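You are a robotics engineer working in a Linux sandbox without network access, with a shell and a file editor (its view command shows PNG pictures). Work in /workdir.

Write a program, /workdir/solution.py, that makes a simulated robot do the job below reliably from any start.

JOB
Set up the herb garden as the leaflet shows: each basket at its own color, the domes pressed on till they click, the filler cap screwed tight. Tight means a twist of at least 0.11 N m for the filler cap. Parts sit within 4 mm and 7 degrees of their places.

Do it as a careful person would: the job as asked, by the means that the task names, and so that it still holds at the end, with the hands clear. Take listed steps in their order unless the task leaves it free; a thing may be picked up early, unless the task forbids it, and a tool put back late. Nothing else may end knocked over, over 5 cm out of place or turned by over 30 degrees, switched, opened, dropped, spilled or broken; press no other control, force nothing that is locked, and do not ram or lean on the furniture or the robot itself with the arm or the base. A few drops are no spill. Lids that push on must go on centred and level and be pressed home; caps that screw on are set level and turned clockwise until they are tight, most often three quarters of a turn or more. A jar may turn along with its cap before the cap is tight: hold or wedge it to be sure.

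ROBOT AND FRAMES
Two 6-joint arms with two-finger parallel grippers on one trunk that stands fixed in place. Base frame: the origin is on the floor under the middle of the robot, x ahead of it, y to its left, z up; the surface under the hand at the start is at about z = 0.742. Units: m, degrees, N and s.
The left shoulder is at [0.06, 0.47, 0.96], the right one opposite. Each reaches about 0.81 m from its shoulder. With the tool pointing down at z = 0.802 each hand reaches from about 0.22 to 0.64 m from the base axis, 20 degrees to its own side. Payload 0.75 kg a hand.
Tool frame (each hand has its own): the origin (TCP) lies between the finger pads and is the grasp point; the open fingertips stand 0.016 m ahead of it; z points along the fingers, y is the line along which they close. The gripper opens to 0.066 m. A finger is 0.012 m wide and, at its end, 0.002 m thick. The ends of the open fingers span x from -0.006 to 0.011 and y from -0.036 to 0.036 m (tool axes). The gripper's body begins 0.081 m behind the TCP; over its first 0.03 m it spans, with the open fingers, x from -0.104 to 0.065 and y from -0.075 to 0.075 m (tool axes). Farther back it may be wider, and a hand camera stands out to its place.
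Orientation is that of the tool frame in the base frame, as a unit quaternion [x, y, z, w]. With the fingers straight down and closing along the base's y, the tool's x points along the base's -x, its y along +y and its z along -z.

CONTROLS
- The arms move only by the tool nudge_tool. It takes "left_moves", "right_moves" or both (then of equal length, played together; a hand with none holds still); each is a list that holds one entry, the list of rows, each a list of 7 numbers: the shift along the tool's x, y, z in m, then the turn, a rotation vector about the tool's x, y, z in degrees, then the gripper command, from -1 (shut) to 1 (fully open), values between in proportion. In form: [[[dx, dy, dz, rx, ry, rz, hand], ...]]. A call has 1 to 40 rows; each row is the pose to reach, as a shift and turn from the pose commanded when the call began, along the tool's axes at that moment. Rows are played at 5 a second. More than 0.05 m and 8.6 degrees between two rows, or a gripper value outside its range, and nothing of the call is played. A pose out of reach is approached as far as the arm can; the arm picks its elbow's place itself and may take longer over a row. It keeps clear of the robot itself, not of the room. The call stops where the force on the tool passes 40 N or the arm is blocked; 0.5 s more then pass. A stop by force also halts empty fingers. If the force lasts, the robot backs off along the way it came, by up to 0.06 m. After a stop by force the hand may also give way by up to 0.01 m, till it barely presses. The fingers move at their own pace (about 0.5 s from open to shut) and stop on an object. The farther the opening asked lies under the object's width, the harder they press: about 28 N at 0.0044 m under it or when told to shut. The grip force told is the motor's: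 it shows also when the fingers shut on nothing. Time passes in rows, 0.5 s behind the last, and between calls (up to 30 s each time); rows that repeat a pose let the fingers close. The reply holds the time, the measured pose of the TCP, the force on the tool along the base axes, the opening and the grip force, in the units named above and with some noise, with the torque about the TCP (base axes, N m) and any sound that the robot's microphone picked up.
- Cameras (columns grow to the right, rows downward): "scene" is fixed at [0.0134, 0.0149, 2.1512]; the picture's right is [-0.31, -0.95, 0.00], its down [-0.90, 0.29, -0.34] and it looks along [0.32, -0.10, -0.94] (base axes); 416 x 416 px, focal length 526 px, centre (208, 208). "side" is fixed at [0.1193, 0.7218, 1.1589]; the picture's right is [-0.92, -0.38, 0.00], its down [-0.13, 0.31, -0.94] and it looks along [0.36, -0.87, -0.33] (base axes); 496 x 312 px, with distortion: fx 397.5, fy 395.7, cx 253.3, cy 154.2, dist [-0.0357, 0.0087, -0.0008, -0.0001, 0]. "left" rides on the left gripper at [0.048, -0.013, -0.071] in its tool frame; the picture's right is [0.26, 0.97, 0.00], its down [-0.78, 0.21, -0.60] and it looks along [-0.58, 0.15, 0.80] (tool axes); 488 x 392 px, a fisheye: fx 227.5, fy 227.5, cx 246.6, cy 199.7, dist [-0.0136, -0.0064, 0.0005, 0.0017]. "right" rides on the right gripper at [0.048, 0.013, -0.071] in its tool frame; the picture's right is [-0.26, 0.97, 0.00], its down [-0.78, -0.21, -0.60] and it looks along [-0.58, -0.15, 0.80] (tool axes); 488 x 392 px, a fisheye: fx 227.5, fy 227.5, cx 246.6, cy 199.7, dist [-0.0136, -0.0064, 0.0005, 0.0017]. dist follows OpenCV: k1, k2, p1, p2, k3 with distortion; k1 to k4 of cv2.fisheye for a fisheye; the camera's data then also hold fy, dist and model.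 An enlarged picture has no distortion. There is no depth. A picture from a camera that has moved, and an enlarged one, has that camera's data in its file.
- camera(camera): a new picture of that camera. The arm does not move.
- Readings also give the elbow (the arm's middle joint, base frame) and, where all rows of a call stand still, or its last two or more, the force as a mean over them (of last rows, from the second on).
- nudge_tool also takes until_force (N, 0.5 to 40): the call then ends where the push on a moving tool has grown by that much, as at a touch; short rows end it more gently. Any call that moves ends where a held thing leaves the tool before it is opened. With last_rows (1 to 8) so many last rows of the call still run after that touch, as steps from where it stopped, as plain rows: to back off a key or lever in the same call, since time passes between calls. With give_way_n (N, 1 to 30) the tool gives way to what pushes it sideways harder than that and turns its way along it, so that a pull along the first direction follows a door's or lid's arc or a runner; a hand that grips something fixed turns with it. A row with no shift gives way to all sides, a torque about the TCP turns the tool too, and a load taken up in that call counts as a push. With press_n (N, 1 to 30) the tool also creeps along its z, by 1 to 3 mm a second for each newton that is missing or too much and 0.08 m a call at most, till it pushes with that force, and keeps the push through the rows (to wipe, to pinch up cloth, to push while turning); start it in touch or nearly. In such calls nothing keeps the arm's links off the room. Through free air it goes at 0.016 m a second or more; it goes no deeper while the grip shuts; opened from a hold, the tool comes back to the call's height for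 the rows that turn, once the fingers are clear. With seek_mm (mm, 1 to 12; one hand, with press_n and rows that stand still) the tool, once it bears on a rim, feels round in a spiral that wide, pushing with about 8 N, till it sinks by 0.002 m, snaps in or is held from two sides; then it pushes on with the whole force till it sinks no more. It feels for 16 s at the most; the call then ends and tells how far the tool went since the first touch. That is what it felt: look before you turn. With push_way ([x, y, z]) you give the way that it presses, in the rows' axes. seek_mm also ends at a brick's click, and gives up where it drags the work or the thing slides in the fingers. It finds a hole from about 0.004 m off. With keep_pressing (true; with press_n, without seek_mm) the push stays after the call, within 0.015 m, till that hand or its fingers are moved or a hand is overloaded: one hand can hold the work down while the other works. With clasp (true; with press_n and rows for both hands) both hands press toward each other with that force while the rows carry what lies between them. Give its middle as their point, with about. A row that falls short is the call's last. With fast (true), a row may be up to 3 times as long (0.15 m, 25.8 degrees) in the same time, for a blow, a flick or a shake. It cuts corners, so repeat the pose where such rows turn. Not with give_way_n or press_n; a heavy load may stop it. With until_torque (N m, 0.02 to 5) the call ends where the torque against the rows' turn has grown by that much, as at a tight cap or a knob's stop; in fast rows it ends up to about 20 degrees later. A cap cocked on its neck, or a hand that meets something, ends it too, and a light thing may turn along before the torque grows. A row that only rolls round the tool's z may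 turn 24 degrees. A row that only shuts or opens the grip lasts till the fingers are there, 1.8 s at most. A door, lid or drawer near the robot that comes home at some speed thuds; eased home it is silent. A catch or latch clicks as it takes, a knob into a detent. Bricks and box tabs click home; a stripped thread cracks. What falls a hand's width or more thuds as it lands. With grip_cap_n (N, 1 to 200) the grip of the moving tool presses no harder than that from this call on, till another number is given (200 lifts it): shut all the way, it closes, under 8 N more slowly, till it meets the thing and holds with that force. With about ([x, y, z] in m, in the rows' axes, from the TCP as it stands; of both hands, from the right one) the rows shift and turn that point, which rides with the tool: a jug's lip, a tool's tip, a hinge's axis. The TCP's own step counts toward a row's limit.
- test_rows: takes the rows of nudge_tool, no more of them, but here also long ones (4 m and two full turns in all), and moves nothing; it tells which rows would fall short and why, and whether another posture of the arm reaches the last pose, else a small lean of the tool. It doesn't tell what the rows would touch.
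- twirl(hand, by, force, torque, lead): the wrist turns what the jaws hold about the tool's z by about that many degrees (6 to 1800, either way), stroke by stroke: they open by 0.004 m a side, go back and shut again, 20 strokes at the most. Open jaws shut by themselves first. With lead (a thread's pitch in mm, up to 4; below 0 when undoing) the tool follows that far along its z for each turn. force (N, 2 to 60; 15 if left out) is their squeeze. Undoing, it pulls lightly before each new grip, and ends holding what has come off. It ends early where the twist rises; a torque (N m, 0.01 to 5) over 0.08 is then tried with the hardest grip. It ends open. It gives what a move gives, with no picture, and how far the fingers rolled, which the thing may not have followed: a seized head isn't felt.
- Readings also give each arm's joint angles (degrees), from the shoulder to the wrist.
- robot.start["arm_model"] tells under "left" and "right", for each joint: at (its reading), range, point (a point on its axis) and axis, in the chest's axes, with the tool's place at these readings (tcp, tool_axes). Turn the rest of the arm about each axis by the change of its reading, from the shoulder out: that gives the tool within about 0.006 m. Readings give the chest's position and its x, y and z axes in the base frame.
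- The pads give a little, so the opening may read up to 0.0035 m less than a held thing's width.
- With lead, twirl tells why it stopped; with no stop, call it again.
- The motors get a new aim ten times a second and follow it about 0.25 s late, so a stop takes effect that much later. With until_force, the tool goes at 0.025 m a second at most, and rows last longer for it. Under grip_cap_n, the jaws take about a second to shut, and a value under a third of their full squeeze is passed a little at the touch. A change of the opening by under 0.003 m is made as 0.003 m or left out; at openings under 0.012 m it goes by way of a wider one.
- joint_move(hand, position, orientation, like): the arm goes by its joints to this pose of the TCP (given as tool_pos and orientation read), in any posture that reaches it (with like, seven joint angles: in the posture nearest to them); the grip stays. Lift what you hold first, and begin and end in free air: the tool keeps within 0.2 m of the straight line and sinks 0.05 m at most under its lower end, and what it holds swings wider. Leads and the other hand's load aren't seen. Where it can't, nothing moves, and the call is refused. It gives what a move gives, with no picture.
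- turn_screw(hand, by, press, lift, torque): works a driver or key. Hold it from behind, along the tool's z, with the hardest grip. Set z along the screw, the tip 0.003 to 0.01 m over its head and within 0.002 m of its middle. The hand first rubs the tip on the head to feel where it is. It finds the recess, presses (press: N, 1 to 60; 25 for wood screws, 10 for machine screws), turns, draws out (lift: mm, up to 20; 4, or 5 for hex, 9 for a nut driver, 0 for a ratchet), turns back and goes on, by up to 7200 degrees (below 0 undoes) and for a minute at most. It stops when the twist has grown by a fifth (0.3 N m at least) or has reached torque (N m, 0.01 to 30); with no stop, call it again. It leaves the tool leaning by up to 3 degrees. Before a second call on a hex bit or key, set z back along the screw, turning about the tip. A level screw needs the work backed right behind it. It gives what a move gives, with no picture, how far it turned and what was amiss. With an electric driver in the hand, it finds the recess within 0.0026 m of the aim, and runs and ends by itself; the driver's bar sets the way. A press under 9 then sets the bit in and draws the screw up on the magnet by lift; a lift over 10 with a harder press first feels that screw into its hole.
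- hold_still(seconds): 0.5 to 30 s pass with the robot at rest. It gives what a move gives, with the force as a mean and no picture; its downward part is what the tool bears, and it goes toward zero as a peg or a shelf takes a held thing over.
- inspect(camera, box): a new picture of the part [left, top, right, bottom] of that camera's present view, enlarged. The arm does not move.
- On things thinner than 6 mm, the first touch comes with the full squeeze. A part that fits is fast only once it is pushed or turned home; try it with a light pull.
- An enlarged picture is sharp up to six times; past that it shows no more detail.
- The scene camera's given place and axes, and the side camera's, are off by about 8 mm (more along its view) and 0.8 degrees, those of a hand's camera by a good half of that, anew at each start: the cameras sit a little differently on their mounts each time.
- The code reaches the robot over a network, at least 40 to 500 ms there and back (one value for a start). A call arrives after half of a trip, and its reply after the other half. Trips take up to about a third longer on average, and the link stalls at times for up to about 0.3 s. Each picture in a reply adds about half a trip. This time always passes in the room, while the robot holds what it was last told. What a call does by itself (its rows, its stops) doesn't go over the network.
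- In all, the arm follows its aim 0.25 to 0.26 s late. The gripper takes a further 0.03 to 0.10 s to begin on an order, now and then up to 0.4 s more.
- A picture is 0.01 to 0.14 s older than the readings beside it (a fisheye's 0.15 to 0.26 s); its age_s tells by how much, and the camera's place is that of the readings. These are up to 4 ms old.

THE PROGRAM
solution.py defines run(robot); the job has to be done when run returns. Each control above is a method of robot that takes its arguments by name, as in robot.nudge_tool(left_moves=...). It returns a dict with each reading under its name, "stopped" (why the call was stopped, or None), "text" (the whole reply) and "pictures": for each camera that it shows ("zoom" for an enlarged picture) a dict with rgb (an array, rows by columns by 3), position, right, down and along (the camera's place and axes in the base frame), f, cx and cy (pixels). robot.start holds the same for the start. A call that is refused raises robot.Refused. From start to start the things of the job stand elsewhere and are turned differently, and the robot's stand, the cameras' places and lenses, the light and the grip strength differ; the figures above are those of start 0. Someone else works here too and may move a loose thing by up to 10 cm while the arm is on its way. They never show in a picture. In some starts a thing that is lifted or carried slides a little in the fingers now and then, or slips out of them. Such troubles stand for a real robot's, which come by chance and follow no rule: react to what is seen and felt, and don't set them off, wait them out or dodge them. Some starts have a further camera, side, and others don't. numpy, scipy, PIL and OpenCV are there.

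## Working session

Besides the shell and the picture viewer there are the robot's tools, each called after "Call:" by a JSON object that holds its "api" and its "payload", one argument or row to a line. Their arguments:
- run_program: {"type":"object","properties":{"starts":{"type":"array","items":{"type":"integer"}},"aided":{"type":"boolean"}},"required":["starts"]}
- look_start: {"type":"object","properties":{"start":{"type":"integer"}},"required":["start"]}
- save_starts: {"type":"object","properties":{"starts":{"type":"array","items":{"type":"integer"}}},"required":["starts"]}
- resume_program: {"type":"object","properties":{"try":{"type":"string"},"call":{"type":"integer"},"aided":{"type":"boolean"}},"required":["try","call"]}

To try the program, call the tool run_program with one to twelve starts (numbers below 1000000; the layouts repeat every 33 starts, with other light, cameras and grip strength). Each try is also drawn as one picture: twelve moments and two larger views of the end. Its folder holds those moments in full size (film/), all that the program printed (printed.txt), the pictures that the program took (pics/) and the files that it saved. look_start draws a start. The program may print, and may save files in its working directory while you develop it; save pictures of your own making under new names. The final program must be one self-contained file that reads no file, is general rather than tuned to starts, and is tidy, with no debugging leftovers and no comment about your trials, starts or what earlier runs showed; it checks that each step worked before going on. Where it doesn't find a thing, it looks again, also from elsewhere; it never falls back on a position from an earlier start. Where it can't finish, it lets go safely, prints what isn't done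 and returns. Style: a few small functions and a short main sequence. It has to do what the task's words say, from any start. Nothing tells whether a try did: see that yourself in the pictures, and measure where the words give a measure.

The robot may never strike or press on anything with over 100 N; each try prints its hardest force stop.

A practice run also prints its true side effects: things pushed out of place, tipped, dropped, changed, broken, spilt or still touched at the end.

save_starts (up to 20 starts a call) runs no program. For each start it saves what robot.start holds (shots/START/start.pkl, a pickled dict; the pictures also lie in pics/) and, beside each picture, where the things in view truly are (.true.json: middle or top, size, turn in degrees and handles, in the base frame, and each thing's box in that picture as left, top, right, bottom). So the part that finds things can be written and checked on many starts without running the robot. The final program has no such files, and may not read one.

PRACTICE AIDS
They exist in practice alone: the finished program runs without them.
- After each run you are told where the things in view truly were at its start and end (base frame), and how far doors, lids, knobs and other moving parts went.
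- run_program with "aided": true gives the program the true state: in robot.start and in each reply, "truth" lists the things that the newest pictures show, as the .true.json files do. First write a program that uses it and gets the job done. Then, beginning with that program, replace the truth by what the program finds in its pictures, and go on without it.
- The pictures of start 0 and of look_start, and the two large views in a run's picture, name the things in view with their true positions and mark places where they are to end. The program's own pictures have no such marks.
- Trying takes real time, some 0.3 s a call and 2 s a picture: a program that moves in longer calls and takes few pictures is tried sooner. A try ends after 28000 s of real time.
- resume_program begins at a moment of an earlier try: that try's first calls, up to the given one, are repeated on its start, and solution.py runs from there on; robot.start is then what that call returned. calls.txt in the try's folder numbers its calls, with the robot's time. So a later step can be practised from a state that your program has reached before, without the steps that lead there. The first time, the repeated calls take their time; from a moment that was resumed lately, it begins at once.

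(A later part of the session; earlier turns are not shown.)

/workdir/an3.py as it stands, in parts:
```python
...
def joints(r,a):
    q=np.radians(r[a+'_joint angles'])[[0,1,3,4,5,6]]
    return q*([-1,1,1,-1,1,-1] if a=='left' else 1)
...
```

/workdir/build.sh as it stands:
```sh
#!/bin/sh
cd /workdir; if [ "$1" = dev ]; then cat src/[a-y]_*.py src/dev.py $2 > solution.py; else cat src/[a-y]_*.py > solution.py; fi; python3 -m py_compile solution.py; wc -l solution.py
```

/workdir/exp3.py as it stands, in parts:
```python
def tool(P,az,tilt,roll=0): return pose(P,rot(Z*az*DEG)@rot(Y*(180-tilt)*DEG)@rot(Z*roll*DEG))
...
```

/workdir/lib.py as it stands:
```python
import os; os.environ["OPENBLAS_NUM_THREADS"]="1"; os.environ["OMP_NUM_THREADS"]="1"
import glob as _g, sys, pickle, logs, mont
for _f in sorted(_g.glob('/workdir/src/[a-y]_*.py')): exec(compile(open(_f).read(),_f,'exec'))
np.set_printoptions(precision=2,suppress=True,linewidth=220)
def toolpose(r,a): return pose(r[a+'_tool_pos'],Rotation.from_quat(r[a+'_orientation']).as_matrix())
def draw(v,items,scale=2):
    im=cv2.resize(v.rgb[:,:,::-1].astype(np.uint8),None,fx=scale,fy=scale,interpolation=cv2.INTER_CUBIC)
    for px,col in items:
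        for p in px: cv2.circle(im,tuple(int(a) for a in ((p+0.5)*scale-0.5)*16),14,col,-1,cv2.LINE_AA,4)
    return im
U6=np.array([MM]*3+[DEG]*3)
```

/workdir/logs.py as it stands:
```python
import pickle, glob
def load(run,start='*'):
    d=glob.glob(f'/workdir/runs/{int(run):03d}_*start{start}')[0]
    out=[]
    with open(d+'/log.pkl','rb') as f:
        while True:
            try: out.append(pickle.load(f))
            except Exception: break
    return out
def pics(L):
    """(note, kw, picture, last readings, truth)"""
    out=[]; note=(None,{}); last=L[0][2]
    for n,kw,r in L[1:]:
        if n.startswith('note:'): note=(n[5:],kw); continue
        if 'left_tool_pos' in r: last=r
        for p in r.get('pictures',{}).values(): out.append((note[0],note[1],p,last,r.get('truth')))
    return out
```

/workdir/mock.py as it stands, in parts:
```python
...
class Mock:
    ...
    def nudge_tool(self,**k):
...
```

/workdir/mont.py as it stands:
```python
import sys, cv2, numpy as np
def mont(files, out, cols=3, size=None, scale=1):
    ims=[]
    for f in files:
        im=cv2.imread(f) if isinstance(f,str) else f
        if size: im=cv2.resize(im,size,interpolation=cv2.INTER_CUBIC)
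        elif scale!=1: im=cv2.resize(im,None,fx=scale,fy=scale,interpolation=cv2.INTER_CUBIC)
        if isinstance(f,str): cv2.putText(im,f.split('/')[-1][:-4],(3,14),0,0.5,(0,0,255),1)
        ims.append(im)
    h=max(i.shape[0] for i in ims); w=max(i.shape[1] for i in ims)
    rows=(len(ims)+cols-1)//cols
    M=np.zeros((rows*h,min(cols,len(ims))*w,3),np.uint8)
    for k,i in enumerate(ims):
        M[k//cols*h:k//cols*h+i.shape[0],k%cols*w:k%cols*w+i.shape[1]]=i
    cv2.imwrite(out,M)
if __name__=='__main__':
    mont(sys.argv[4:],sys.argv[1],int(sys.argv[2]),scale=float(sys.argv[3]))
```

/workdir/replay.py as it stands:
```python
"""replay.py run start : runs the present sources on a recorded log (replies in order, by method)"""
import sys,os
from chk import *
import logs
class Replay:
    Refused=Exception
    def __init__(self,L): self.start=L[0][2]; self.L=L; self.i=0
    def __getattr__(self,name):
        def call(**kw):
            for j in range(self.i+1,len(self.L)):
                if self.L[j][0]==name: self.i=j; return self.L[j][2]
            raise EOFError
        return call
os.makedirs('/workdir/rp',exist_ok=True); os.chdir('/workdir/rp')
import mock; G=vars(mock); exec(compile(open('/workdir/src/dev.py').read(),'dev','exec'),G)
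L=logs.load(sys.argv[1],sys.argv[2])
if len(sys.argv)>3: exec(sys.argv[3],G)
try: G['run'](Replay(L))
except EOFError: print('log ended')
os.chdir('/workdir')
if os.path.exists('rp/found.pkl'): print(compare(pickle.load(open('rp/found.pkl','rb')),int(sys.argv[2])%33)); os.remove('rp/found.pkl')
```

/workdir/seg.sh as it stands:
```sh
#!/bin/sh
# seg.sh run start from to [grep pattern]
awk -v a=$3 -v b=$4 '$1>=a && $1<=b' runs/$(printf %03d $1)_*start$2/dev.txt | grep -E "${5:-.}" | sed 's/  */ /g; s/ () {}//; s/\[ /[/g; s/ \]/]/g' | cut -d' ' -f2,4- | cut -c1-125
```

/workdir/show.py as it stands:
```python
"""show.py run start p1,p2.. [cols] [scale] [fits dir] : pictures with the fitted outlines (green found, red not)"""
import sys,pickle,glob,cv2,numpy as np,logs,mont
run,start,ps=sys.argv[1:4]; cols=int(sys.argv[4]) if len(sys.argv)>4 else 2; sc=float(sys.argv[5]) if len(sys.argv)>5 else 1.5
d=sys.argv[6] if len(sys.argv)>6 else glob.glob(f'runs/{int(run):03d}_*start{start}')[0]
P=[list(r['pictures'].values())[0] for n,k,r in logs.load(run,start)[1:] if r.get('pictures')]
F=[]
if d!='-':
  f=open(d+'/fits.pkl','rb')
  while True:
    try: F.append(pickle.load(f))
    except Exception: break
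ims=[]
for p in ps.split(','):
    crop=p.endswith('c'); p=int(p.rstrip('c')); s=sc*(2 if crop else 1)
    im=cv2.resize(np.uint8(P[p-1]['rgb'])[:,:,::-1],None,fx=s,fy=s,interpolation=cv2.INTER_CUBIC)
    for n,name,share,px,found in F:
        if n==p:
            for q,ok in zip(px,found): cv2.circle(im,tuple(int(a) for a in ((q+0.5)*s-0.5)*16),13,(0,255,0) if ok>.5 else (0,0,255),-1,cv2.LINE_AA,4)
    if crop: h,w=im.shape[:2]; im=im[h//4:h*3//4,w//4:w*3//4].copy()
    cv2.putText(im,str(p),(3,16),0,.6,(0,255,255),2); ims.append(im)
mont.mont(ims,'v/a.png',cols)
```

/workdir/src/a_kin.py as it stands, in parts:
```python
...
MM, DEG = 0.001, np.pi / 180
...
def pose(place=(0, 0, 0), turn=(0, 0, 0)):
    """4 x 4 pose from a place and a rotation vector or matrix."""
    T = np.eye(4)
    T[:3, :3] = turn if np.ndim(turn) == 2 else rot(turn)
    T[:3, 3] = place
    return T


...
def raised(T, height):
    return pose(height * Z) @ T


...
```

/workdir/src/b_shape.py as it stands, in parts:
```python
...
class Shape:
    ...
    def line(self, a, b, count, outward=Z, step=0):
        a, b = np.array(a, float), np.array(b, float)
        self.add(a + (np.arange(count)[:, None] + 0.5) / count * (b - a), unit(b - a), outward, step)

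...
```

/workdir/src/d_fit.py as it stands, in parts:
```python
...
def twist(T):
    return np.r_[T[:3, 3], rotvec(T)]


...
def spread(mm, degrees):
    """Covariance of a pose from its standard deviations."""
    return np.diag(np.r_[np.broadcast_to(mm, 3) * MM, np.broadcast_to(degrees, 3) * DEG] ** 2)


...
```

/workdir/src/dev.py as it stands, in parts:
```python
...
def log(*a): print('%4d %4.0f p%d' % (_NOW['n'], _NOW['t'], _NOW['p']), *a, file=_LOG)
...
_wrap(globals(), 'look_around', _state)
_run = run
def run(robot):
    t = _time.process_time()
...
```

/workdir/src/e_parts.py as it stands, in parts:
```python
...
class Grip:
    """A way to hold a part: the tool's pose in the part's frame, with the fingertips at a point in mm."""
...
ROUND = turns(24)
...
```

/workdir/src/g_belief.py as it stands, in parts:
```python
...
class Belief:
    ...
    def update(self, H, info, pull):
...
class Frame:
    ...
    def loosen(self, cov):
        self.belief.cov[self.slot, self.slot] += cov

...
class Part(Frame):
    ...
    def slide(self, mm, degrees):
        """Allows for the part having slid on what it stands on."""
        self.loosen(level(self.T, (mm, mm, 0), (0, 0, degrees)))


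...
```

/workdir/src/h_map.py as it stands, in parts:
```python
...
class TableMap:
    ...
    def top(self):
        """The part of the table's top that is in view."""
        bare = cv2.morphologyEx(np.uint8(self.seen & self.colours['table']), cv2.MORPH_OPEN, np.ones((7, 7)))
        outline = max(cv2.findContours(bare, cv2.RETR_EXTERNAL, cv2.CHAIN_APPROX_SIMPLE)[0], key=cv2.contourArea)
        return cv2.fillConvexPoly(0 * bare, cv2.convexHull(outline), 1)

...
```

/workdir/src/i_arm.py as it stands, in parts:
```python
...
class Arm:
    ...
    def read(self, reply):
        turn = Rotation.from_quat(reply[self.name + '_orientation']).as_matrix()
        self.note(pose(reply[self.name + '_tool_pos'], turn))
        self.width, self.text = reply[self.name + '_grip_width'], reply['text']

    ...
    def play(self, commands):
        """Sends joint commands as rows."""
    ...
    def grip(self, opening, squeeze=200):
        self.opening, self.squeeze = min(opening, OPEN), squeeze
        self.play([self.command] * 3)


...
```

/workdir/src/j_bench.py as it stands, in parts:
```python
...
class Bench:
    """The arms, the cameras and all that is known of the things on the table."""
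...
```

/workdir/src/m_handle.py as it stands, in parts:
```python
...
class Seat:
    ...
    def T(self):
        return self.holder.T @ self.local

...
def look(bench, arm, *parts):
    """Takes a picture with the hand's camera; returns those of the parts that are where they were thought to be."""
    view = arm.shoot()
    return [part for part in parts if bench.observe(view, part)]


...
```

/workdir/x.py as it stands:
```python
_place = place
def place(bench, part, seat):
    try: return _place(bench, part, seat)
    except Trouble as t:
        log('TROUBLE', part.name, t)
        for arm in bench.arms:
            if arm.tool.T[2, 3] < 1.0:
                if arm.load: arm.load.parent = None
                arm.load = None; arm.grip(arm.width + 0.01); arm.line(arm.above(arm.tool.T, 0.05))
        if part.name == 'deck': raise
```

```bash
cd /workdir && python3 - <<'E'
s=open('/workdir/src/dev.py').read()
s=s.replace("_run = run\n",'''import copy as _copy
_STATES = open('states.pkl', 'wb')
def _save(b):
    F = b.belief.frames; plain = lambda o: {k: _copy.deepcopy(v) for k, v in vars(o).items() if isinstance(v, (np.ndarray, float, int))}
    _pickle.dump((_NOW['n'], dict(frames=[(F.index(f.parent) if f.parent else None, plain(f)) for f in F], cov=b.belief.cov,
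                 arms=[plain(a) for a in b.arms], top=np.packbits(b.top))), _STATES); _STATES.flush()
def _load(robot, folder, call):
    start = robot.start; robot.start = _pickle.load(open(folder + '/log.pkl', 'rb'))[2]
    b = Bench(robot); F = b.belief.frames; f = open(folder + '/states.pkl', 'rb'); n = -1
    while n != call: n, s = _pickle.load(f)
    for fr, (p, d) in zip(F, s['frames']): vars(fr).update(d); fr.parent = None if p is None else F[p]
    for a, d in zip(b.arms, s['arms']): vars(a).update({k: v for k, v in d.items() if k == 'command' or np.shape(v) == np.shape(getattr(a, k, None))})
    b.belief.cov = s['cov']; b.top = np.unpackbits(s['top']).reshape(b.top.shape)
    return b
_place0 = place
def place(bench, *a):
    _save(bench); return _place0(bench, *a)
_run = run
''')
open('/workdir/src/dev.py','w').write(s)
E
python3 replay.py 10 0 "exec(open('/workdir/x.py').read())" > /dev/null; cp rp/states.pkl runs/010_start0/; python3 replay.py 10 1 "exec(open('/workdir/x.py').read())" > /dev/null; cp rp/states.pkl runs/010_start1/; sed -n 128,132p runs/010_start0/calls.txt | cut -c1-150; ./seg.sh 10 0 120 130
cat > x1.py <<'E'
def _run(robot):
    b = _load(robot, '/workdir/runs/010_start0', 130); arm = b.arms[1]; cap = b.cap
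    def raw(zs, **k):
        r = robot.nudge_tool(right_moves=[[[0, 0, z * MM, 0, 0, 0, 0.5] for z in zs]], **k); return np.array(r['right_tool_pos']) / MM
    arm.opening = 0.0495
    styles = dict(one=([10], {}), three=([3, 7, 10], {}), ten=(list(range(1, 11)), {}), hold=([3, 7] + [10] * 7, {}), uf=([3, 7, 10], dict(until_force=40)))
    for name, (zs, k) in styles.items():
        P = []
        for i in range(8):
            u = raw([-10]); P.append(np.r_[raw(zs, **k), u])
        log('STYLE', name, np.mean(P, 0), np.std(P, 0))
    hold = max((A @ Grip((0, 0, 8), 33, 0, 0, 0).T for A in ROUND), key=lambda T: ((cap.T @ T) * arm.tool.T)[:3, :3].sum())
    arm.line(raised(cap.T @ hold, 0.02)); arm.line(cap.T @ hold); look(b, arm, cap)
    for i in range(6):
        r = robot.twirl(hand='right', by=90, force=12, torque=0.15, lead=3); arm.read(r)
        log('torque', r['right_torque'], r['right_joint angles'], r['right_tool_pos'], r['right_grip_width'])
        cap.loosen(spread(1, 1)); look(b, arm, cap, b.deck); log('CAP', twist(cap.local) / _U6)
E
./build.sh dev x1.py
```

```text
128 208.8 s camera
129 210.9 s nudge_tool
130 211.2 s camera
131 214.6 s nudge_tool
132 214.8 s camera
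120 p55 fit right filler cap 0.93 50 sur 1.0 [0.9 -1. -0.2 0.6 1.4 0.]
121 p55 travel right [0.52 -0.26 0.87] miss [-1.36 0.05 -3.76] q [24. 34. 77. -0. 68. 3.]
122 p56 fit right filler cap 0.95 49 sur 0.3 [0.1 -0.3 0.2 0.4 0.5 0.]
122 p56 fit right deck 0.92 164 sur 1.5 [-0.8 -0.5 -0.3 0. 0.2 0.1]
123 p56 line right miss [0.02 -0.77 -0.88] [0.02 0.17 -0.29] F [-5.8, -2.0, 1.1] w 31.7 (0,) {}
124 p57 fit right filler cap 0.95 49 sur 0.2 [-0. -0. -0.1 0.1 0.1 0.]
124 p57 fit right deck 0.97 123 sur 0.6 [-0.1 -0.1 0. 0.1 0.1 0.1]
124 p57 LOWER 9 beside 0.7 above 8.0 tilt 0.2 [0.7 -0.1 8. -0.1 0.1 -0.3]
125 p57 line right miss [0.67 -0.17 2.15] [0.16 -0.2 0.] F [-1.4, -1.4, 6.4] w 31.7 (0,) {}
126 p58 fit right filler cap 0.94 50 sur 0.4 [-0. -0.2 0.1 -0.3 0. -0.]
126 p58 fit right deck 0.98 108 sur 0.8 [-0.3 0.1 -0.2 0. 0. 0.1]
126 p58 LOWER 0 beside 0.5 above 2.3 tilt 0.3 [0.3 0.5 2.3 -0.1 0.3 -0.1]
127 p58 grip (0.0397,) w 39.9 0.0
128 p59 fit right filler cap 0.97 60 sur 0.6 [-0.2 -0.6 0.6 -0.3 0.3 -0.]
129 p59 line right miss [-0.24 -0.09 -1.83] [0.16 -0.01 -0.19] F [0.5, -0.6, -4.5] w 39.9
130 p60 fit right deck 0.93 170 sur 1.0 [0.2 -0.1 -0.2 0. 0. -0.1]
130 p60 fit right filler cap 0.95 60 sur 1.1 [0.4 -0.1 -0.1 0.2 -0.2 -0.]
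130 p60 PLACED filler cap False [0.2 -0. 2.8 -0.2 0.4 -0.1]
130 p60 PLAN green basket [0.22 -0.35] right tilt -10 width 0.031 stop None
1519 solution.py
```

Call:
{"api": "resume_program", "payload": {
  "try": "010_start0",
  "call": 130
}}

```text
start 0: the program ran to its end; ended at 485 s after 95 calls; force stops 0; side effects: none; picture: runs/011_start0/film.png
truly, at the start (base frame, m): herb garden tank middle [0.5, -0.164, 0.775], turned -95.0 degrees; garden pump middle [0.311, -0.258, 0.765], turned -159.0 degrees; herb garden deck middle [0.38, 0.162, 0.758], turned -94.0 degrees; green pod basket middle [0.219, -0.346, 0.767], turned -82.0 degrees; peat sponge middle [0.336, -0.202, 0.77], turned -164.0 degrees; yellow pod basket middle [0.257, -0.078, 0.767], turned -111.0 degrees; peat sponge middle [0.32, -0.147, 0.77], turned -79.0 degrees; blue pod basket middle [0.312, -0.342, 0.767], turned 9.0 degrees; peat sponge middle [0.389, -0.341, 0.77], turned 112.0 degrees; purple pod basket middle [0.237, -0.226, 0.767], turned -102.0 degrees; peat sponge middle [0.281, -0.576, 0.77], turned 72.0 degrees; orange pod basket middle [0.264, -0.156, 0.767], turned -14.0 degrees; peat sponge middle [0.612, -0.411, 0.77], turned 19.0 degrees; lamp post middle [0.306, -0.472, 0.75], turned -102.0 degrees; grow lamp middle [0.494, -0.518, 0.758], turned 79.0 degrees; filler cap middle [0.371, -0.416, 0.751], turned 23.0 degrees
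truly, at the end (base frame, m): herb garden tank middle [0.501, -0.164, 0.775], turned -95.0 degrees; garden pump middle [0.518, -0.096, 0.771], turned 86.0 degrees; herb garden deck middle [0.488, -0.164, 0.818], turned -95.0 degrees; green pod basket middle [0.219, -0.346, 0.767], turned -82.0 degrees; peat sponge middle [0.336, -0.202, 0.77], turned -164.0 degrees; yellow pod basket middle [0.257, -0.078, 0.767], turned -111.0 degrees; peat sponge middle [0.32, -0.147, 0.77], turned -79.0 degrees; blue pod basket middle [0.312, -0.342, 0.767], turned 9.0 degrees; peat sponge middle [0.389, -0.341, 0.77], turned 112.0 degrees; purple pod basket middle [0.237, -0.226, 0.767], turned -102.0 degrees; peat sponge middle [0.281, -0.576, 0.77], turned 72.0 degrees; orange pod basket middle [0.264, -0.156, 0.767], turned -14.0 degrees; peat sponge middle [0.612, -0.411, 0.77], turned 19.0 degrees; lamp post middle [0.306, -0.472, 0.75], turned -102.0 degrees; grow lamp middle [0.494, -0.518, 0.758], turned 79.0 degrees; filler cap middle [0.512, -0.267, 0.823], turned -141.0 degrees
```

```bash
cd /workdir; grep -v " fit " runs/011_start0/dev.txt | cut -c1-330 | sed 's/  */ /g'
```

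```text
 16 226 p0 STYLE one [ 521.54 -261.07 889.56 518.59 -262.4 889.56] [0.52 0.29 1.63 0.52 0.17 1.64]
 32 245 p0 STYLE three [ 521.79 -260.88 890.75 518.94 -262.32 891.01] [0.23 0.11 0.63 0.46 0.21 0.59]
 48 274 p0 STYLE ten [ 522.4 -260.62 892.81 519.55 -262.02 892.69] [0.85 0.37 1.28 0.76 0.39 1.2 ]
 64 301 p0 STYLE hold [ 522.61 -260.52 893.55 519.83 -261.86 893.69] [0.51 0.2 0.48 0.54 0.25 0.57]
 80 320 p0 STYLE uf [ 521.92 -260.85 892.88 519.39 -262.01 893.46] [0.76 0.4 1.08 0.65 0.29 0.78]
 81 321 p0 line right miss [3.35 2.31 4.65] [ 0.24 -0.82 -0.24] F [-2.0, -0.6, 0.8] w 49.8 () {}
 82 323 p0 line right miss [0.6 1.07 1.64] [ 0.01 -0.16 -0.21] F [1.6, 0.8, 2.4] w 49.8 () {}
 84 332 p1 TEXT fingers rolled: 90.0
 84 332 p1 TEXT strokes: 2
 84 332 p1 torque [-0.14, 0.12, 0.05] [23.4, 37.3, 0.0, 77.2, 1.5, 66.6, 91.5] [0.5151, -0.268, 0.8379] 0.0502
 85 332 p2 CAP [99.86 32.98 16.29 -0.2 0.17 -0.12]
 86 402 p2 TEXT fingers rolled: 90.0
 86 402 p2 TEXT strokes: 4
 86 402 p2 torque [-0.06, 0.09, -0.01] [23.4, 37.2, 0.0, 77.4, 2.3, 66.0, 135.5] [0.5152, -0.2646, 0.8386] 0.0659
 87 402 p3 CAP [99.94 33.12 15.92 -0.1 0.18 -0.12]
 88 425 p3 TEXT fingers rolled: 90.0
 88 425 p3 TEXT strokes: 2
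 88 425 p3 torque [-0.08, 0.01, 0.07] [23.2, 37.2, 0.0, 77.8, 2.6, 65.9, 104.4] [0.5144, -0.2664, 0.8369] 0.0493
 89 425 p4 CAP [99.99 32.95 14.96 0.27 0.11 -0.12]
 90 440 p4 TEXT fingers rolled: 90.0
 90 440 p4 TEXT strokes: 2
 90 440 p4 torque [-0.07, 0.09, 0.07] [23.3, 37.2, 0.0, 78.2, 2.2, 65.6, 134.6] [0.513, -0.2675, 0.8349] 0.0493
 91 440 p5 CAP [100.22 32.77 14.19 0.49 0.16 -0.12]
 92 469 p5 TEXT fingers rolled: 90.0
 92 469 p5 TEXT strokes: 2
 92 469 p5 torque [-0.01, -0.2, 0.06] [23.3, 37.2, 0.0, 78.4, 2.3, 65.5, 103.8] [0.5124, -0.2672, 0.8342] 0.0659
 93 469 p6 CAP [99.97 32.69 13.53 0.3 -0.09 -0.12]
 94 485 p6 TEXT fingers rolled: 90.0
 94 485 p6 TEXT strokes: 2
 94 485 p6 torque [-0.14, 0.11, 0.06] [23.4, 37.2, 0.0, 78.5, 2.0, 65.1, 133.5] [0.513, -0.267, 0.8336] 0.0496
 95 485 p7 CAP [100.2 32.89 12.82 0.53 -0.02 -0.12]
 95 485 p7 END cpu 1
```

```bash
cd /workdir && tail -2 runs/011_start0/calls.txt; python3 - <<'E'
from lib import *
L=logs.load(11,0)
P=np.array([[*np.array(r['right_tool_pos'])*1000,*r['right_joint angles']] for n,k,r in L[1:81]])
print((P[1::2,2]-890).round(1)); print((P[1::2,0]-520).round(1)); print(P[:8,3:])
print(L[84][2]['text'][-700:])
E
cat > x1.py <<'E'
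def _run(robot):
    start = robot.start
    b = _load(robot, '/workdir/runs/010_start0', 130); arm = b.arms[1]; cap = b.cap
    arm.opening = 0.045
    hold = max((A @ Grip((0, 0, 8), 33, 0, 0, 0).T for A in ROUND), key=lambda T: ((cap.T @ T) * arm.tool.T)[:3, :3].sum())
    at = lambda a: cap.T @ pose(turn=Z * a * DEG) @ hold
    for i in range(5):
        arm.line(raised(at(90), 0.01), pace=1); arm.line(at(90)); arm.grip(0, 12)
        for a in ([-90] if i < 3 else range(75, -91, -15)):
            arm.line(raised(at(a), -(90 - a) / 120 * MM), pace=1); r = _NOW['r']
            log('torque', a, r['right_torque'], (arm.command - arm.joints.read) / DEG)
        arm.grip(0.045)
        b.tank.slide(2, 2); cap.loosen(spread(1.5, 1)); look(b, arm, b.deck, b.tank, cap); log('CAP', twist(cap.local) / _U6, twist(b.deck.T) / _U6)
E
./build.sh dev x1.py
```

```text
224 485.0 s twirl
225 485.2 s camera
[-2.9 -2.  -1.5 -1.  -0.4  2.2  0.9  1.2  0.3 -0.1 -0.1  0.7  1.4  1.6  1.4  0.8  0.9  2.7  4.2  2.6  1.3  2.3  3.6  4.9  4.7  3.3  3.3  3.2  3.5  3.8  3.5  3.1  3.   3.   3.8  2.3  4.   4.1  2.1  0.7]
[1.6 1.6 1.4 0.7 0.8 2.2 2.  2.  2.  1.7 1.4 1.6 2.  2.1 1.6 1.9 1.  2.9 3.8 2.2 1.7 1.9 2.4 3.3 3.6 2.6 2.6 2.7 1.9 3.1 2.2 2.2 2.3 1.9 2.6 1.3 2.8 2.7 1.2 0.6]
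[[24.5 33.3  0.  74.4 -0.3 71.6  2.9]
 [24.5 33.3  0.  74.3 -0.3 70.6  2.9]
 [24.5 33.3  0.  74.2 -0.3 71.7  2.9]
 [24.5 33.3  0.  74.2 -0.3 70.7  2.9]
 [24.5 33.2  0.  74.2 -0.3 71.7  2.9]
 [24.5 33.2  0.  74.4 -0.3 70.7  2.9]
 [24.5 33.2  0.  74.3 -0.3 71.8  2.9]
 [24.5 33.2  0.  74.3 -0.3 70.9  2.9]]
, 3.1]
left_mean force: [2.94, 1.44, 2.54]
left_torque: [-0.07, 0.14, 0.01]
left_grip_width: 0.0195
left_grasp_force: 0.1
left_joint angles: [-34.6, -30.6, 0.0, 114.8, 2.8, 100.3, -1.8]
left_elbow: [-0.0241, 0.4121, 1.248]
right_tool_pos: [0.5151, -0.268, 0.8379]
right_orientation: [0.565, 0.825, -0.002, -0.015]
right_wrist_force: [6.6, 2.2, 0.4]
right_mean force: [6.63, 2.58, 0.61]
right_torque: [-0.14, 0.12, 0.05]
right_grip_width: 0.0502
right_grasp_force: 0.1
right_joint angles: [23.4, 37.3, 0.0, 77.2, 1.5, 66.6, 91.5]
right_elbow: [0.27, -0.379, 1.1619]
chest position: [-0.0002, 0.0001, 0.96]
chest axes: [[1.0, 0.0, 0.0], [0.0, 1.0, 0.0], [0.0, 0.0, 1.0]]
fingers rolled: 90.0
strokes: 2
1515 solution.py
```

Call:
{"api": "resume_program", "payload": {
  "try": "010_start0",
  "call": 130
}}

```text
start 0: the program crashed; ended at 219 s after 3 calls; force stops 0; side effects: hg cap is still touched; picture: runs/012_start0/film.png
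truly, at the start (base frame, m): herb garden tank middle [0.5, -0.164, 0.775], turned -95.0 degrees; garden pump middle [0.311, -0.258, 0.765], turned -159.0 degrees; herb garden deck middle [0.38, 0.162, 0.758], turned -94.0 degrees; green pod basket middle [0.219, -0.346, 0.767], turned -82.0 degrees; peat sponge middle [0.336, -0.202, 0.77], turned -164.0 degrees; yellow pod basket middle [0.257, -0.078, 0.767], turned -111.0 degrees; peat sponge middle [0.32, -0.147, 0.77], turned -79.0 degrees; blue pod basket middle [0.312, -0.342, 0.767], turned 9.0 degrees; peat sponge middle [0.389, -0.341, 0.77], turned 112.0 degrees; purple pod basket middle [0.237, -0.226, 0.767], turned -102.0 degrees; peat sponge middle [0.281, -0.576, 0.77], turned 72.0 degrees; orange pod basket middle [0.264, -0.156, 0.767], turned -14.0 degrees; peat sponge middle [0.612, -0.411, 0.77], turned 19.0 degrees; lamp post middle [0.306, -0.472, 0.75], turned -102.0 degrees; grow lamp middle [0.494, -0.518, 0.758], turned 79.0 degrees; filler cap middle [0.371, -0.416, 0.751], turned 23.0 degrees
truly, at the end (base frame, m): herb garden tank middle [0.5, -0.164, 0.775], turned -95.0 degrees; garden pump middle [0.518, -0.096, 0.771], turned 86.0 degrees; herb garden deck middle [0.489, -0.163, 0.818], turned -95.0 degrees; green pod basket middle [0.219, -0.346, 0.767], turned -82.0 degrees; peat sponge middle [0.336, -0.202, 0.77], turned -164.0 degrees; yellow pod basket middle [0.257, -0.078, 0.767], turned -111.0 degrees; peat sponge middle [0.32, -0.147, 0.77], turned -79.0 degrees; blue pod basket middle [0.312, -0.342, 0.767], turned 9.0 degrees; peat sponge middle [0.389, -0.341, 0.77], turned 112.0 degrees; purple pod basket middle [0.237, -0.226, 0.767], turned -102.0 degrees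; peat sponge middle [0.281, -0.576, 0.77], turned 72.0 degrees; orange pod basket middle [0.264, -0.156, 0.767], turned -14.0 degrees; peat sponge middle [0.612, -0.411, 0.77], turned 19.0 degrees; lamp post middle [0.306, -0.472, 0.75], turned -102.0 degrees; grow lamp middle [0.494, -0.518, 0.758], turned 79.0 degrees; filler cap middle [0.513, -0.265, 0.828], turned 33.0 degrees
Traceback (most recent call last):
  File "solution.py", line 1501, in run
    try: _run(Recorder(robot))
         ~~~~^^^^^^^^^^^^^^^^^
  File "solution.py", line 1512, in _run
    arm.line(raised(at(a), -(90 - a) / 120 * MM), pace=1); r = _NOW['r']
    ~~~~~~~~^^^^^^^^^^^^^^^^^^^^^^^^^^^^^^^^^^^^^^^^^^^^^
  File "solution.py", line 1459, in g
    r = f(*a, **k); after(r, *a, **k); return r
  File "solution.py", line 942, in line
    raise Trouble('out of reach')
<run_path>.Trouble: out of reach
```

```bash
cd /workdir; grep -E "torque|CAP|TEXT|grip" runs/012_start0/dev.txt | cut -c1-330 | sed 's/  */ /g'
```

```text
 3 219 p0 grip (0, 12) w 32.1 11.1
```

```bash
cd /workdir && cat > x1.py <<'E'
def _run(robot):
    start = robot.start
    b = _load(robot, '/workdir/runs/010_start0', 130); arm = b.arms[1]; cap = b.cap
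    arm.opening = 0.045; T = arm.tool.T
    for pace in (5, 0.12, 0.03):
        P = []
        for i in range(9):
            arm.line(raised(T, 0.01), pace=1); arm.line(T, pace=pace); P.append((arm.tool.T - T)[:3, 3] / MM)
        log('STYLE', pace, *np.array(P).T.round(1), np.std(P, 0))
    P = []
    for i in range(9):
        arm.play([arm.command] * 4); P.append((arm.tool.T - T)[:3, 3] / MM)
    log('STYLE still', *np.array(P).T.round(1), np.std(P, 0))
    hold = max((A @ Grip((0, 0, 8), 33, 0, 0, 0).T for A in ROUND), key=lambda T: ((cap.T @ T) * arm.tool.T)[:3, :3].sum())
    at = lambda a: cap.T @ pose(turn=Z * a * DEG) @ hold
    for i in range(6):
        arm.line(raised(at(80), 0.01), pace=1); arm.line(at(80)); arm.grip(0, 12)
        for a in ([-80] if i < 3 else range(60, -81, -20)):
            arm.line(raised(at(a), -(80 - a) / 120 * MM), pace=1); r = _NOW['r']
            log('torque', a, r['right_torque'], (arm.command - arm.joints.read) / DEG)
        arm.grip(0.045)
        b.tank.slide(2, 2); cap.loosen(spread(1.5, 1)); look(b, arm, b.deck, b.tank, cap); log('CAP', twist(cap.local) / _U6, twist(b.deck.T) / _U6)
E
./build.sh dev x1.py
```

```text
1524 solution.py
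```

Call:
{"api": "resume_program", "payload": {
  "try": "010_start0",
  "call": 130
}}

```text
start 0: the program ran to its end; ended at 486 s after 120 calls; force stops 0; side effects: none; picture: runs/013_start0/film.png
truly, at the start (base frame, m): herb garden tank middle [0.5, -0.164, 0.775], turned -95.0 degrees; garden pump middle [0.311, -0.258, 0.765], turned -159.0 degrees; herb garden deck middle [0.38, 0.162, 0.758], turned -94.0 degrees; green pod basket middle [0.219, -0.346, 0.767], turned -82.0 degrees; peat sponge middle [0.336, -0.202, 0.77], turned -164.0 degrees; yellow pod basket middle [0.257, -0.078, 0.767], turned -111.0 degrees; peat sponge middle [0.32, -0.147, 0.77], turned -79.0 degrees; blue pod basket middle [0.312, -0.342, 0.767], turned 9.0 degrees; peat sponge middle [0.389, -0.341, 0.77], turned 112.0 degrees; purple pod basket middle [0.237, -0.226, 0.767], turned -102.0 degrees; peat sponge middle [0.281, -0.576, 0.77], turned 72.0 degrees; orange pod basket middle [0.264, -0.156, 0.767], turned -14.0 degrees; peat sponge middle [0.612, -0.411, 0.77], turned 19.0 degrees; lamp post middle [0.306, -0.472, 0.75], turned -102.0 degrees; grow lamp middle [0.494, -0.518, 0.758], turned 79.0 degrees; filler cap middle [0.371, -0.416, 0.751], turned 23.0 degrees
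truly, at the end (base frame, m): herb garden tank middle [0.499, -0.163, 0.775], turned -94.0 degrees; garden pump middle [0.516, -0.095, 0.771], turned 86.0 degrees; herb garden deck middle [0.487, -0.162, 0.818], turned -95.0 degrees; green pod basket middle [0.219, -0.346, 0.767], turned -82.0 degrees; peat sponge middle [0.336, -0.202, 0.77], turned -164.0 degrees; yellow pod basket middle [0.257, -0.078, 0.767], turned -111.0 degrees; peat sponge middle [0.32, -0.147, 0.77], turned -79.0 degrees; blue pod basket middle [0.312, -0.342, 0.767], turned 9.0 degrees; peat sponge middle [0.389, -0.341, 0.77], turned 112.0 degrees; purple pod basket middle [0.237, -0.226, 0.767], turned -102.0 degrees; peat sponge middle [0.281, -0.576, 0.77], turned 72.0 degrees; orange pod basket middle [0.264, -0.156, 0.767], turned -14.0 degrees; peat sponge middle [0.612, -0.411, 0.77], turned 19.0 degrees; lamp post middle [0.306, -0.472, 0.75], turned -102.0 degrees; grow lamp middle [0.494, -0.518, 0.758], turned 79.0 degrees; filler cap middle [0.512, -0.264, 0.822], turned 33.0 degrees
```

```bash
cd /workdir; grep -E "STYLE|torque|CAP|TEXT|grip" runs/013_start0/dev.txt | cut -c1-330 | sed 's/  */ /g'
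```

```text
 18 239 p0 STYLE 5 [-0.1 1.2 -0.1 1.5 1. 0.9 -0.1 2.1 0.2] [ 0.3 0.8 -1.2 1. 0. 0.5 -0.1 0.9 -0.4] [ 0.2 -0.5 -0.9 -0.3 1.1 2.5 1.1 -0.2 0. ] [0.75 0.67 0.99]
 36 276 p0 STYLE 0.12 [ 1.2 1.1 1.2 0.5 0.4 1.6 -0.2 1.9 1. ] [ 0.6 1. 0.3 -0.2 0.1 0.2 1. 0.2 1. ] [0.4 0.3 1. 0. 1.2 0.4 0.3 3.4 0.2] [0.61 0.43 0.99]
 54 343 p0 STYLE 0.03 [ 0.9 0.9 -0.5 1.2 1.3 0.4 2.1 0.9 0.4] [0.2 0. 0.4 0.4 1.1 0.1 1. 0.1 0.5] [ 2.7 -0.4 -1.8 0.2 0.6 -0.8 0.3 -0.2 -1. ] [0.66 0.36 1.2 ]
 63 356 p0 STYLE still [0.4 0.4 0.4 0.4 0.4 0.4 0.4 0.4 0.4] [0.4 0.4 0.4 0.4 0.4 0.4 0.4 0.4 0.4] [-1. -1. -1. -1. -1. -1. -1. -1. -1.] [0. 0. 0.]
 66 364 p0 grip (0, 12) w 32.1 11.0
 67 369 p0 torque -80 [0.05, -0.15, 0.08] [-0.41 -0.85 -0.36 0.14 -0.27 0.44]
 68 371 p0 grip (0.045,) w 45.1 0.1
 69 371 p1 CAP [99.74 33.04 15.82 0.02 0.18 -0.12] [ 489.27 -163.85 800.58 -0.38 0.29 -94.79]
 72 381 p1 grip (0, 12) w 32.1 10.3
 73 386 p1 torque -80 [0.2, -0.14, 0.05] [-0.17 -0.84 -0.16 0.06 -0.1 -0.07]
 74 388 p1 grip (0.045,) w 45.1 0.1
 75 388 p2 CAP [99.84 33.05 14.27 0.77 -0.13 -0.12] [ 489.01 -164.42 800.58 -0.37 0.3 -94.63]
 78 398 p2 grip (0, 12) w 32.3 10.8
 79 403 p2 torque -80 [-0.08, 0.21, 0.01] [-0.19 -0.62 0.14 0.28 -0.34 0.21]
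 80 405 p2 grip (0.045,) w 45.4 0.1
 81 405 p3 CAP [99.56 33.08 13.33 0.92 0.18 -0.12] [ 489.09 -163.78 800.58 -0.38 0.3 -94.83]
 84 415 p3 grip (0, 12) w 32.1 11.3
 85 417 p3 torque 60 [-0.01, 0.09, 0.02] [-0.1 -0.81 -0.23 0.38 -0.63 0.27]
 86 419 p3 torque 40 [-0.27, 0.12, 0.06] [ 0.05 -2.18 0.03 0.16 -0.31 0.65]
 87 421 p3 torque 20 [-0.1, 0.02, 0.0] [ 0.03 -1.78 -0.94 0.05 -0.18 0.8 ]
 88 422 p3 torque 0 [-0.09, -0.05, 0.0] [-0.09 -1.81 -0.31 0.12 -0.03 0.56]
 89 424 p3 torque -20 [-0.18, 0.14, 0.05] [-0.1 -1.46 -0.64 0.14 -0.04 0.35]
 90 426 p3 torque -40 [-0.33, 0.15, 0.05] [-0.21 -2.2 0.1 0.3 -0.37 0.72]
 91 428 p3 torque -60 [0.08, -0.17, 0.02] [-0.19 -2.19 0.01 0.15 -0.21 0.2 ]
 92 430 p3 torque -80 [-0.03, 0.31, 0.0] [-0.17 -2.13 -0.03 0.08 -0.2 0.01]
 93 432 p3 grip (0.045,) w 45.1 0.0
 94 432 p4 CAP [99.86 33.15 11.51 0.8 0.17 -0.12] [ 489.09 -163.97 800.58 -0.38 0.3 -94.74]
 97 442 p4 grip (0, 12) w 32.1 10.8
 98 444 p4 torque 60 [-0.06, -0.04, 0.01] [-0.08 -0.65 -0.61 0.1 -0.03 0.48]
 99 446 p4 torque 40 [0.04, 0.26, -0.02] [-0.15 -2. -0.02 0.17 -0.23 0.09]
 100 447 p4 torque 20 [-0.07, -0.23, 0.11] [-0.19 -0.96 -0.61 0.26 -0.5 0.95]
 101 449 p4 torque 0 [-0.01, 0.21, 0.19] [-0.24 -0.49 -0.09 0.27 -0.12 1.3 ]
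 102 451 p4 torque -20 [0.08, 0.01, 0.17] [-0.31 -2.02 -0.17 0.46 -0.14 1.07]
 103 453 p4 torque -40 [0.01, 0.21, 0.23] [-0.17 -2.08 0.03 0.36 -0.32 1.59]
 104 455 p4 torque -60 [-0.03, 0.16, 0.17] [ 0.15 -2.09 0.09 0.38 -0.11 0.96]
 105 457 p4 torque -80 [0.13, -0.17, 0.11] [ 0.74 -1.8 -0.41 0.56 0.25 0.63]
 106 459 p4 grip (0.045,) w 44.7 0.1
 107 459 p5 CAP [99.89 32.82 10.75 0.56 0.17 -0.12] [ 486.95 -163.69 800.59 -0.38 0.31 -94.57]
 110 468 p5 grip (0, 12) w 32.1 10.6
 111 470 p5 torque 60 [0.0, 0.0, 0.16] [ 0.15 -1.26 -0.95 -0.09 0.18 1.39]
 112 472 p5 torque 40 [-0.04, 0.18, 0.18] [-0.41 -0.64 -0.49 0.32 -0.33 1.16]
 113 474 p5 torque 20 [-0.09, 0.22, 0.2] [-0.32 -2.08 0.17 0.4 -0.13 0.97]
 114 476 p5 torque 0 [-0.15, 0.13, 0.2] [-0.22 -1.68 0.08 0.24 -0.02 1.16]
 115 478 p5 torque -20 [-0.19, 0.01, 0.3] [-0.16 -1.08 0.02 0.21 0.02 1.72]
 116 480 p5 torque -40 [-0.12, 0.12, 0.31] [-0.22 -1.92 0.27 0.36 -0.09 1.71]
 117 482 p5 torque -60 [0.02, -0.24, 0.16] [-0.01 -1.95 0.19 0.17 -0.31 1.24]
 118 484 p5 torque -80 [-0.06, 0.25, 0.18] [ 0.58 -2.05 0.36 0.42 -0.52 1.54]
 119 486 p5 grip (0.045,) w 45.1 0.0
 120 486 p6 CAP [99.99 32.91 10.56 0.32 0.06 -0.12] [ 487.27 -163.31 800.58 -0.38 0.32 -94.74]
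```

```bash
cd /workdir
./seg.sh 10 0 270 274 "sponge|LOWER|line"; ./seg.sh 10 1 138 143;  ./seg.sh 10 1 655 660; ./seg.sh 10 0 398 410 "dome|LOWER|line|grip"; python3 show.py 10 0 125c,126c,180c 3 1.05; cp v/a.png v/b.png;  python3 show.py 10 1 64,65,296 3 1.05; python3 mont.py v/a.png 1 1 v/b.png v/a.png
```

```text
270 p124 fit right sponge 0.64 39 sur 0.3 [0.2 -0.3 0.1 -0.2 -0.2 0.]
270 p124 LOWER 41 beside 1.9 above 39.9 tilt 0.8 [0.2 -1.9 39.9 -0.7 -0.2 -0.]
271 p124 line right miss [-0.73 0.11 -3.79] [0.01 0.34 0.01] F [-3.8, -4.9, -0.1] w 19.9 (0,) {}
272 p125 fit right sponge 0.67 31 sur 0.4 [0.1 -0. 0. -0.2 -0.3 0.]
272 p125 LOWER 30 beside 0.8 above 26.3 tilt 0.9 [-0.2 -0.8 26.3 -0.8 -0.4 -0.]
273 p125 line right miss [-0.51 -0.87 -2.38] [-0.09 0.14 -0.16] F [7.7, 6.9, 0.1] w 19.9 (0,) {}
274 p126 fit right sponge 0.48 24 sur 0.8 [-0.8 0.7 0.3 1. 1. -0.]
274 p126 TROUBLE sponge it is no longer in the hand
138 p63 travel right [0.37 -0.22 0.85] miss [0.08 -1.93 -0.46] q [28. 38. 84. 21. 90. 34.]
139 p64 fit right green basket 0.88 104 sur 0.7 [-0.8 -0.2 0.3 -0. -0. 0.]
140 p64 line right miss [0.2 -0.48 0.45] [-0.2 -0.11 -0.12] F [0.7, 0.4, 1.8] w 41.0
141 p64 line right miss [0.59 -0.29 -0.38] [-0.21 0.19 -0.17] F [-5.5, -2.7, 2.4] w 41.0
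142 p65 fit right green basket 0.95 92 sur 1.0 [0.3 0.3 0.4 -0.1 0. 0.]
143 p65 grip (0, 15) w 0.0 4.5
143 p65 TROUBLE green basket the fingers did not close on it
656 p294 travel right [0.56 -0.37 0.81] miss [1.47 -2.21 -0.11] q [-1. 52. 64. 33. 82. 58.]
657 p295 fit right lamp 0.82 94 sur 2.1 [-1.3 -0.1 1.1 -0.1 0.1 -0.]
658 p295 line right miss [-0.68 -1.75 -0.4] [-0.16 -0.3 -0.39] F [-0.7, -0.4, 1.5] w 39.8
659 p295 line right miss [5.55 0.04 11.83] [0.6 -0.73 -1.09] F [-11.9, -0.8, 14.2] w 40.6
660 p296 fit right lamp 0.31 97 sur 1.1 [-0.6 -0. 0. -0.1 -0. -0.9]
660 p296 TROUBLE lamp it is not between the fingers
398 p178 fit right dome 0.71 90 sur 0.5 [0.1 0. 0.2 -0. 0. 0.]
399 p178 grip (0, 10) w 35.5 7.9
400 p178 line right miss [0.69 -0.07 1.86] [0.35 -0.21 -0.04] F [-1.4, 0.4, -4.1] w 35.5
401 p179 fit right dome 0.66 79 sur 1.2 [0.7 1.1 -1.3 -0.3 0.5 0.]
403 p180 fit right dome 0.78 79 sur 0.5 [-0.1 -0.1 0.6 0.3 0.5 0.]
404 p180 line right miss [0.05 -0.6 -0.33] [0.22 -0.05 -0.13] F [1.1, -0.3, 2.7] w 36.5 (0,) {}
405 p181 fit right dome 0.76 82 sur 2.1 [0.5 -0.8 1.1 0.1 -0.5 -0.]
405 p181 LOWER 14 beside 1.4 above 14.5 tilt 0.2 [1.2 -0.8 14.5 -0. -0.2 0.]
406 p181 line right miss [0.98 1.65 -0.25] [0.33 -0.28 -0.04] F [-3.2, -1.8, 0.6] w 36.5 (0,) {}
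407 p182 fit right dome 0.76 82 sur 0.8 [0.1 -0.2 0.4 0.2 0.1 -0.]
407 p182 LOWER 14 beside 1.9 above 13.8 tilt 0.5 [-1.7 0.8 13.8 0.3 0.4 0.1]
408 p182 line right miss [0.85 1.37 0.07] [0.4 -0.43 -0.02] F [2.9, 1.5, -1.0] w 36.5 (0,) {}
409 p183 fit right dome 0.76 82 sur 0.3 [0. -0.1 0.1 0.1 -0. -0.]
409 p183 LOWER 14 beside 1.8 above 14.0 tilt 0.5 [-1.7 0.8 14. 0.4 0.3 0.1]
410 p183 line right miss [0.97 0.93 0.18] [0.37 -0.2 0.09] F [1.7, 0.8, -0.7] w 36.5 (0,) {}
```

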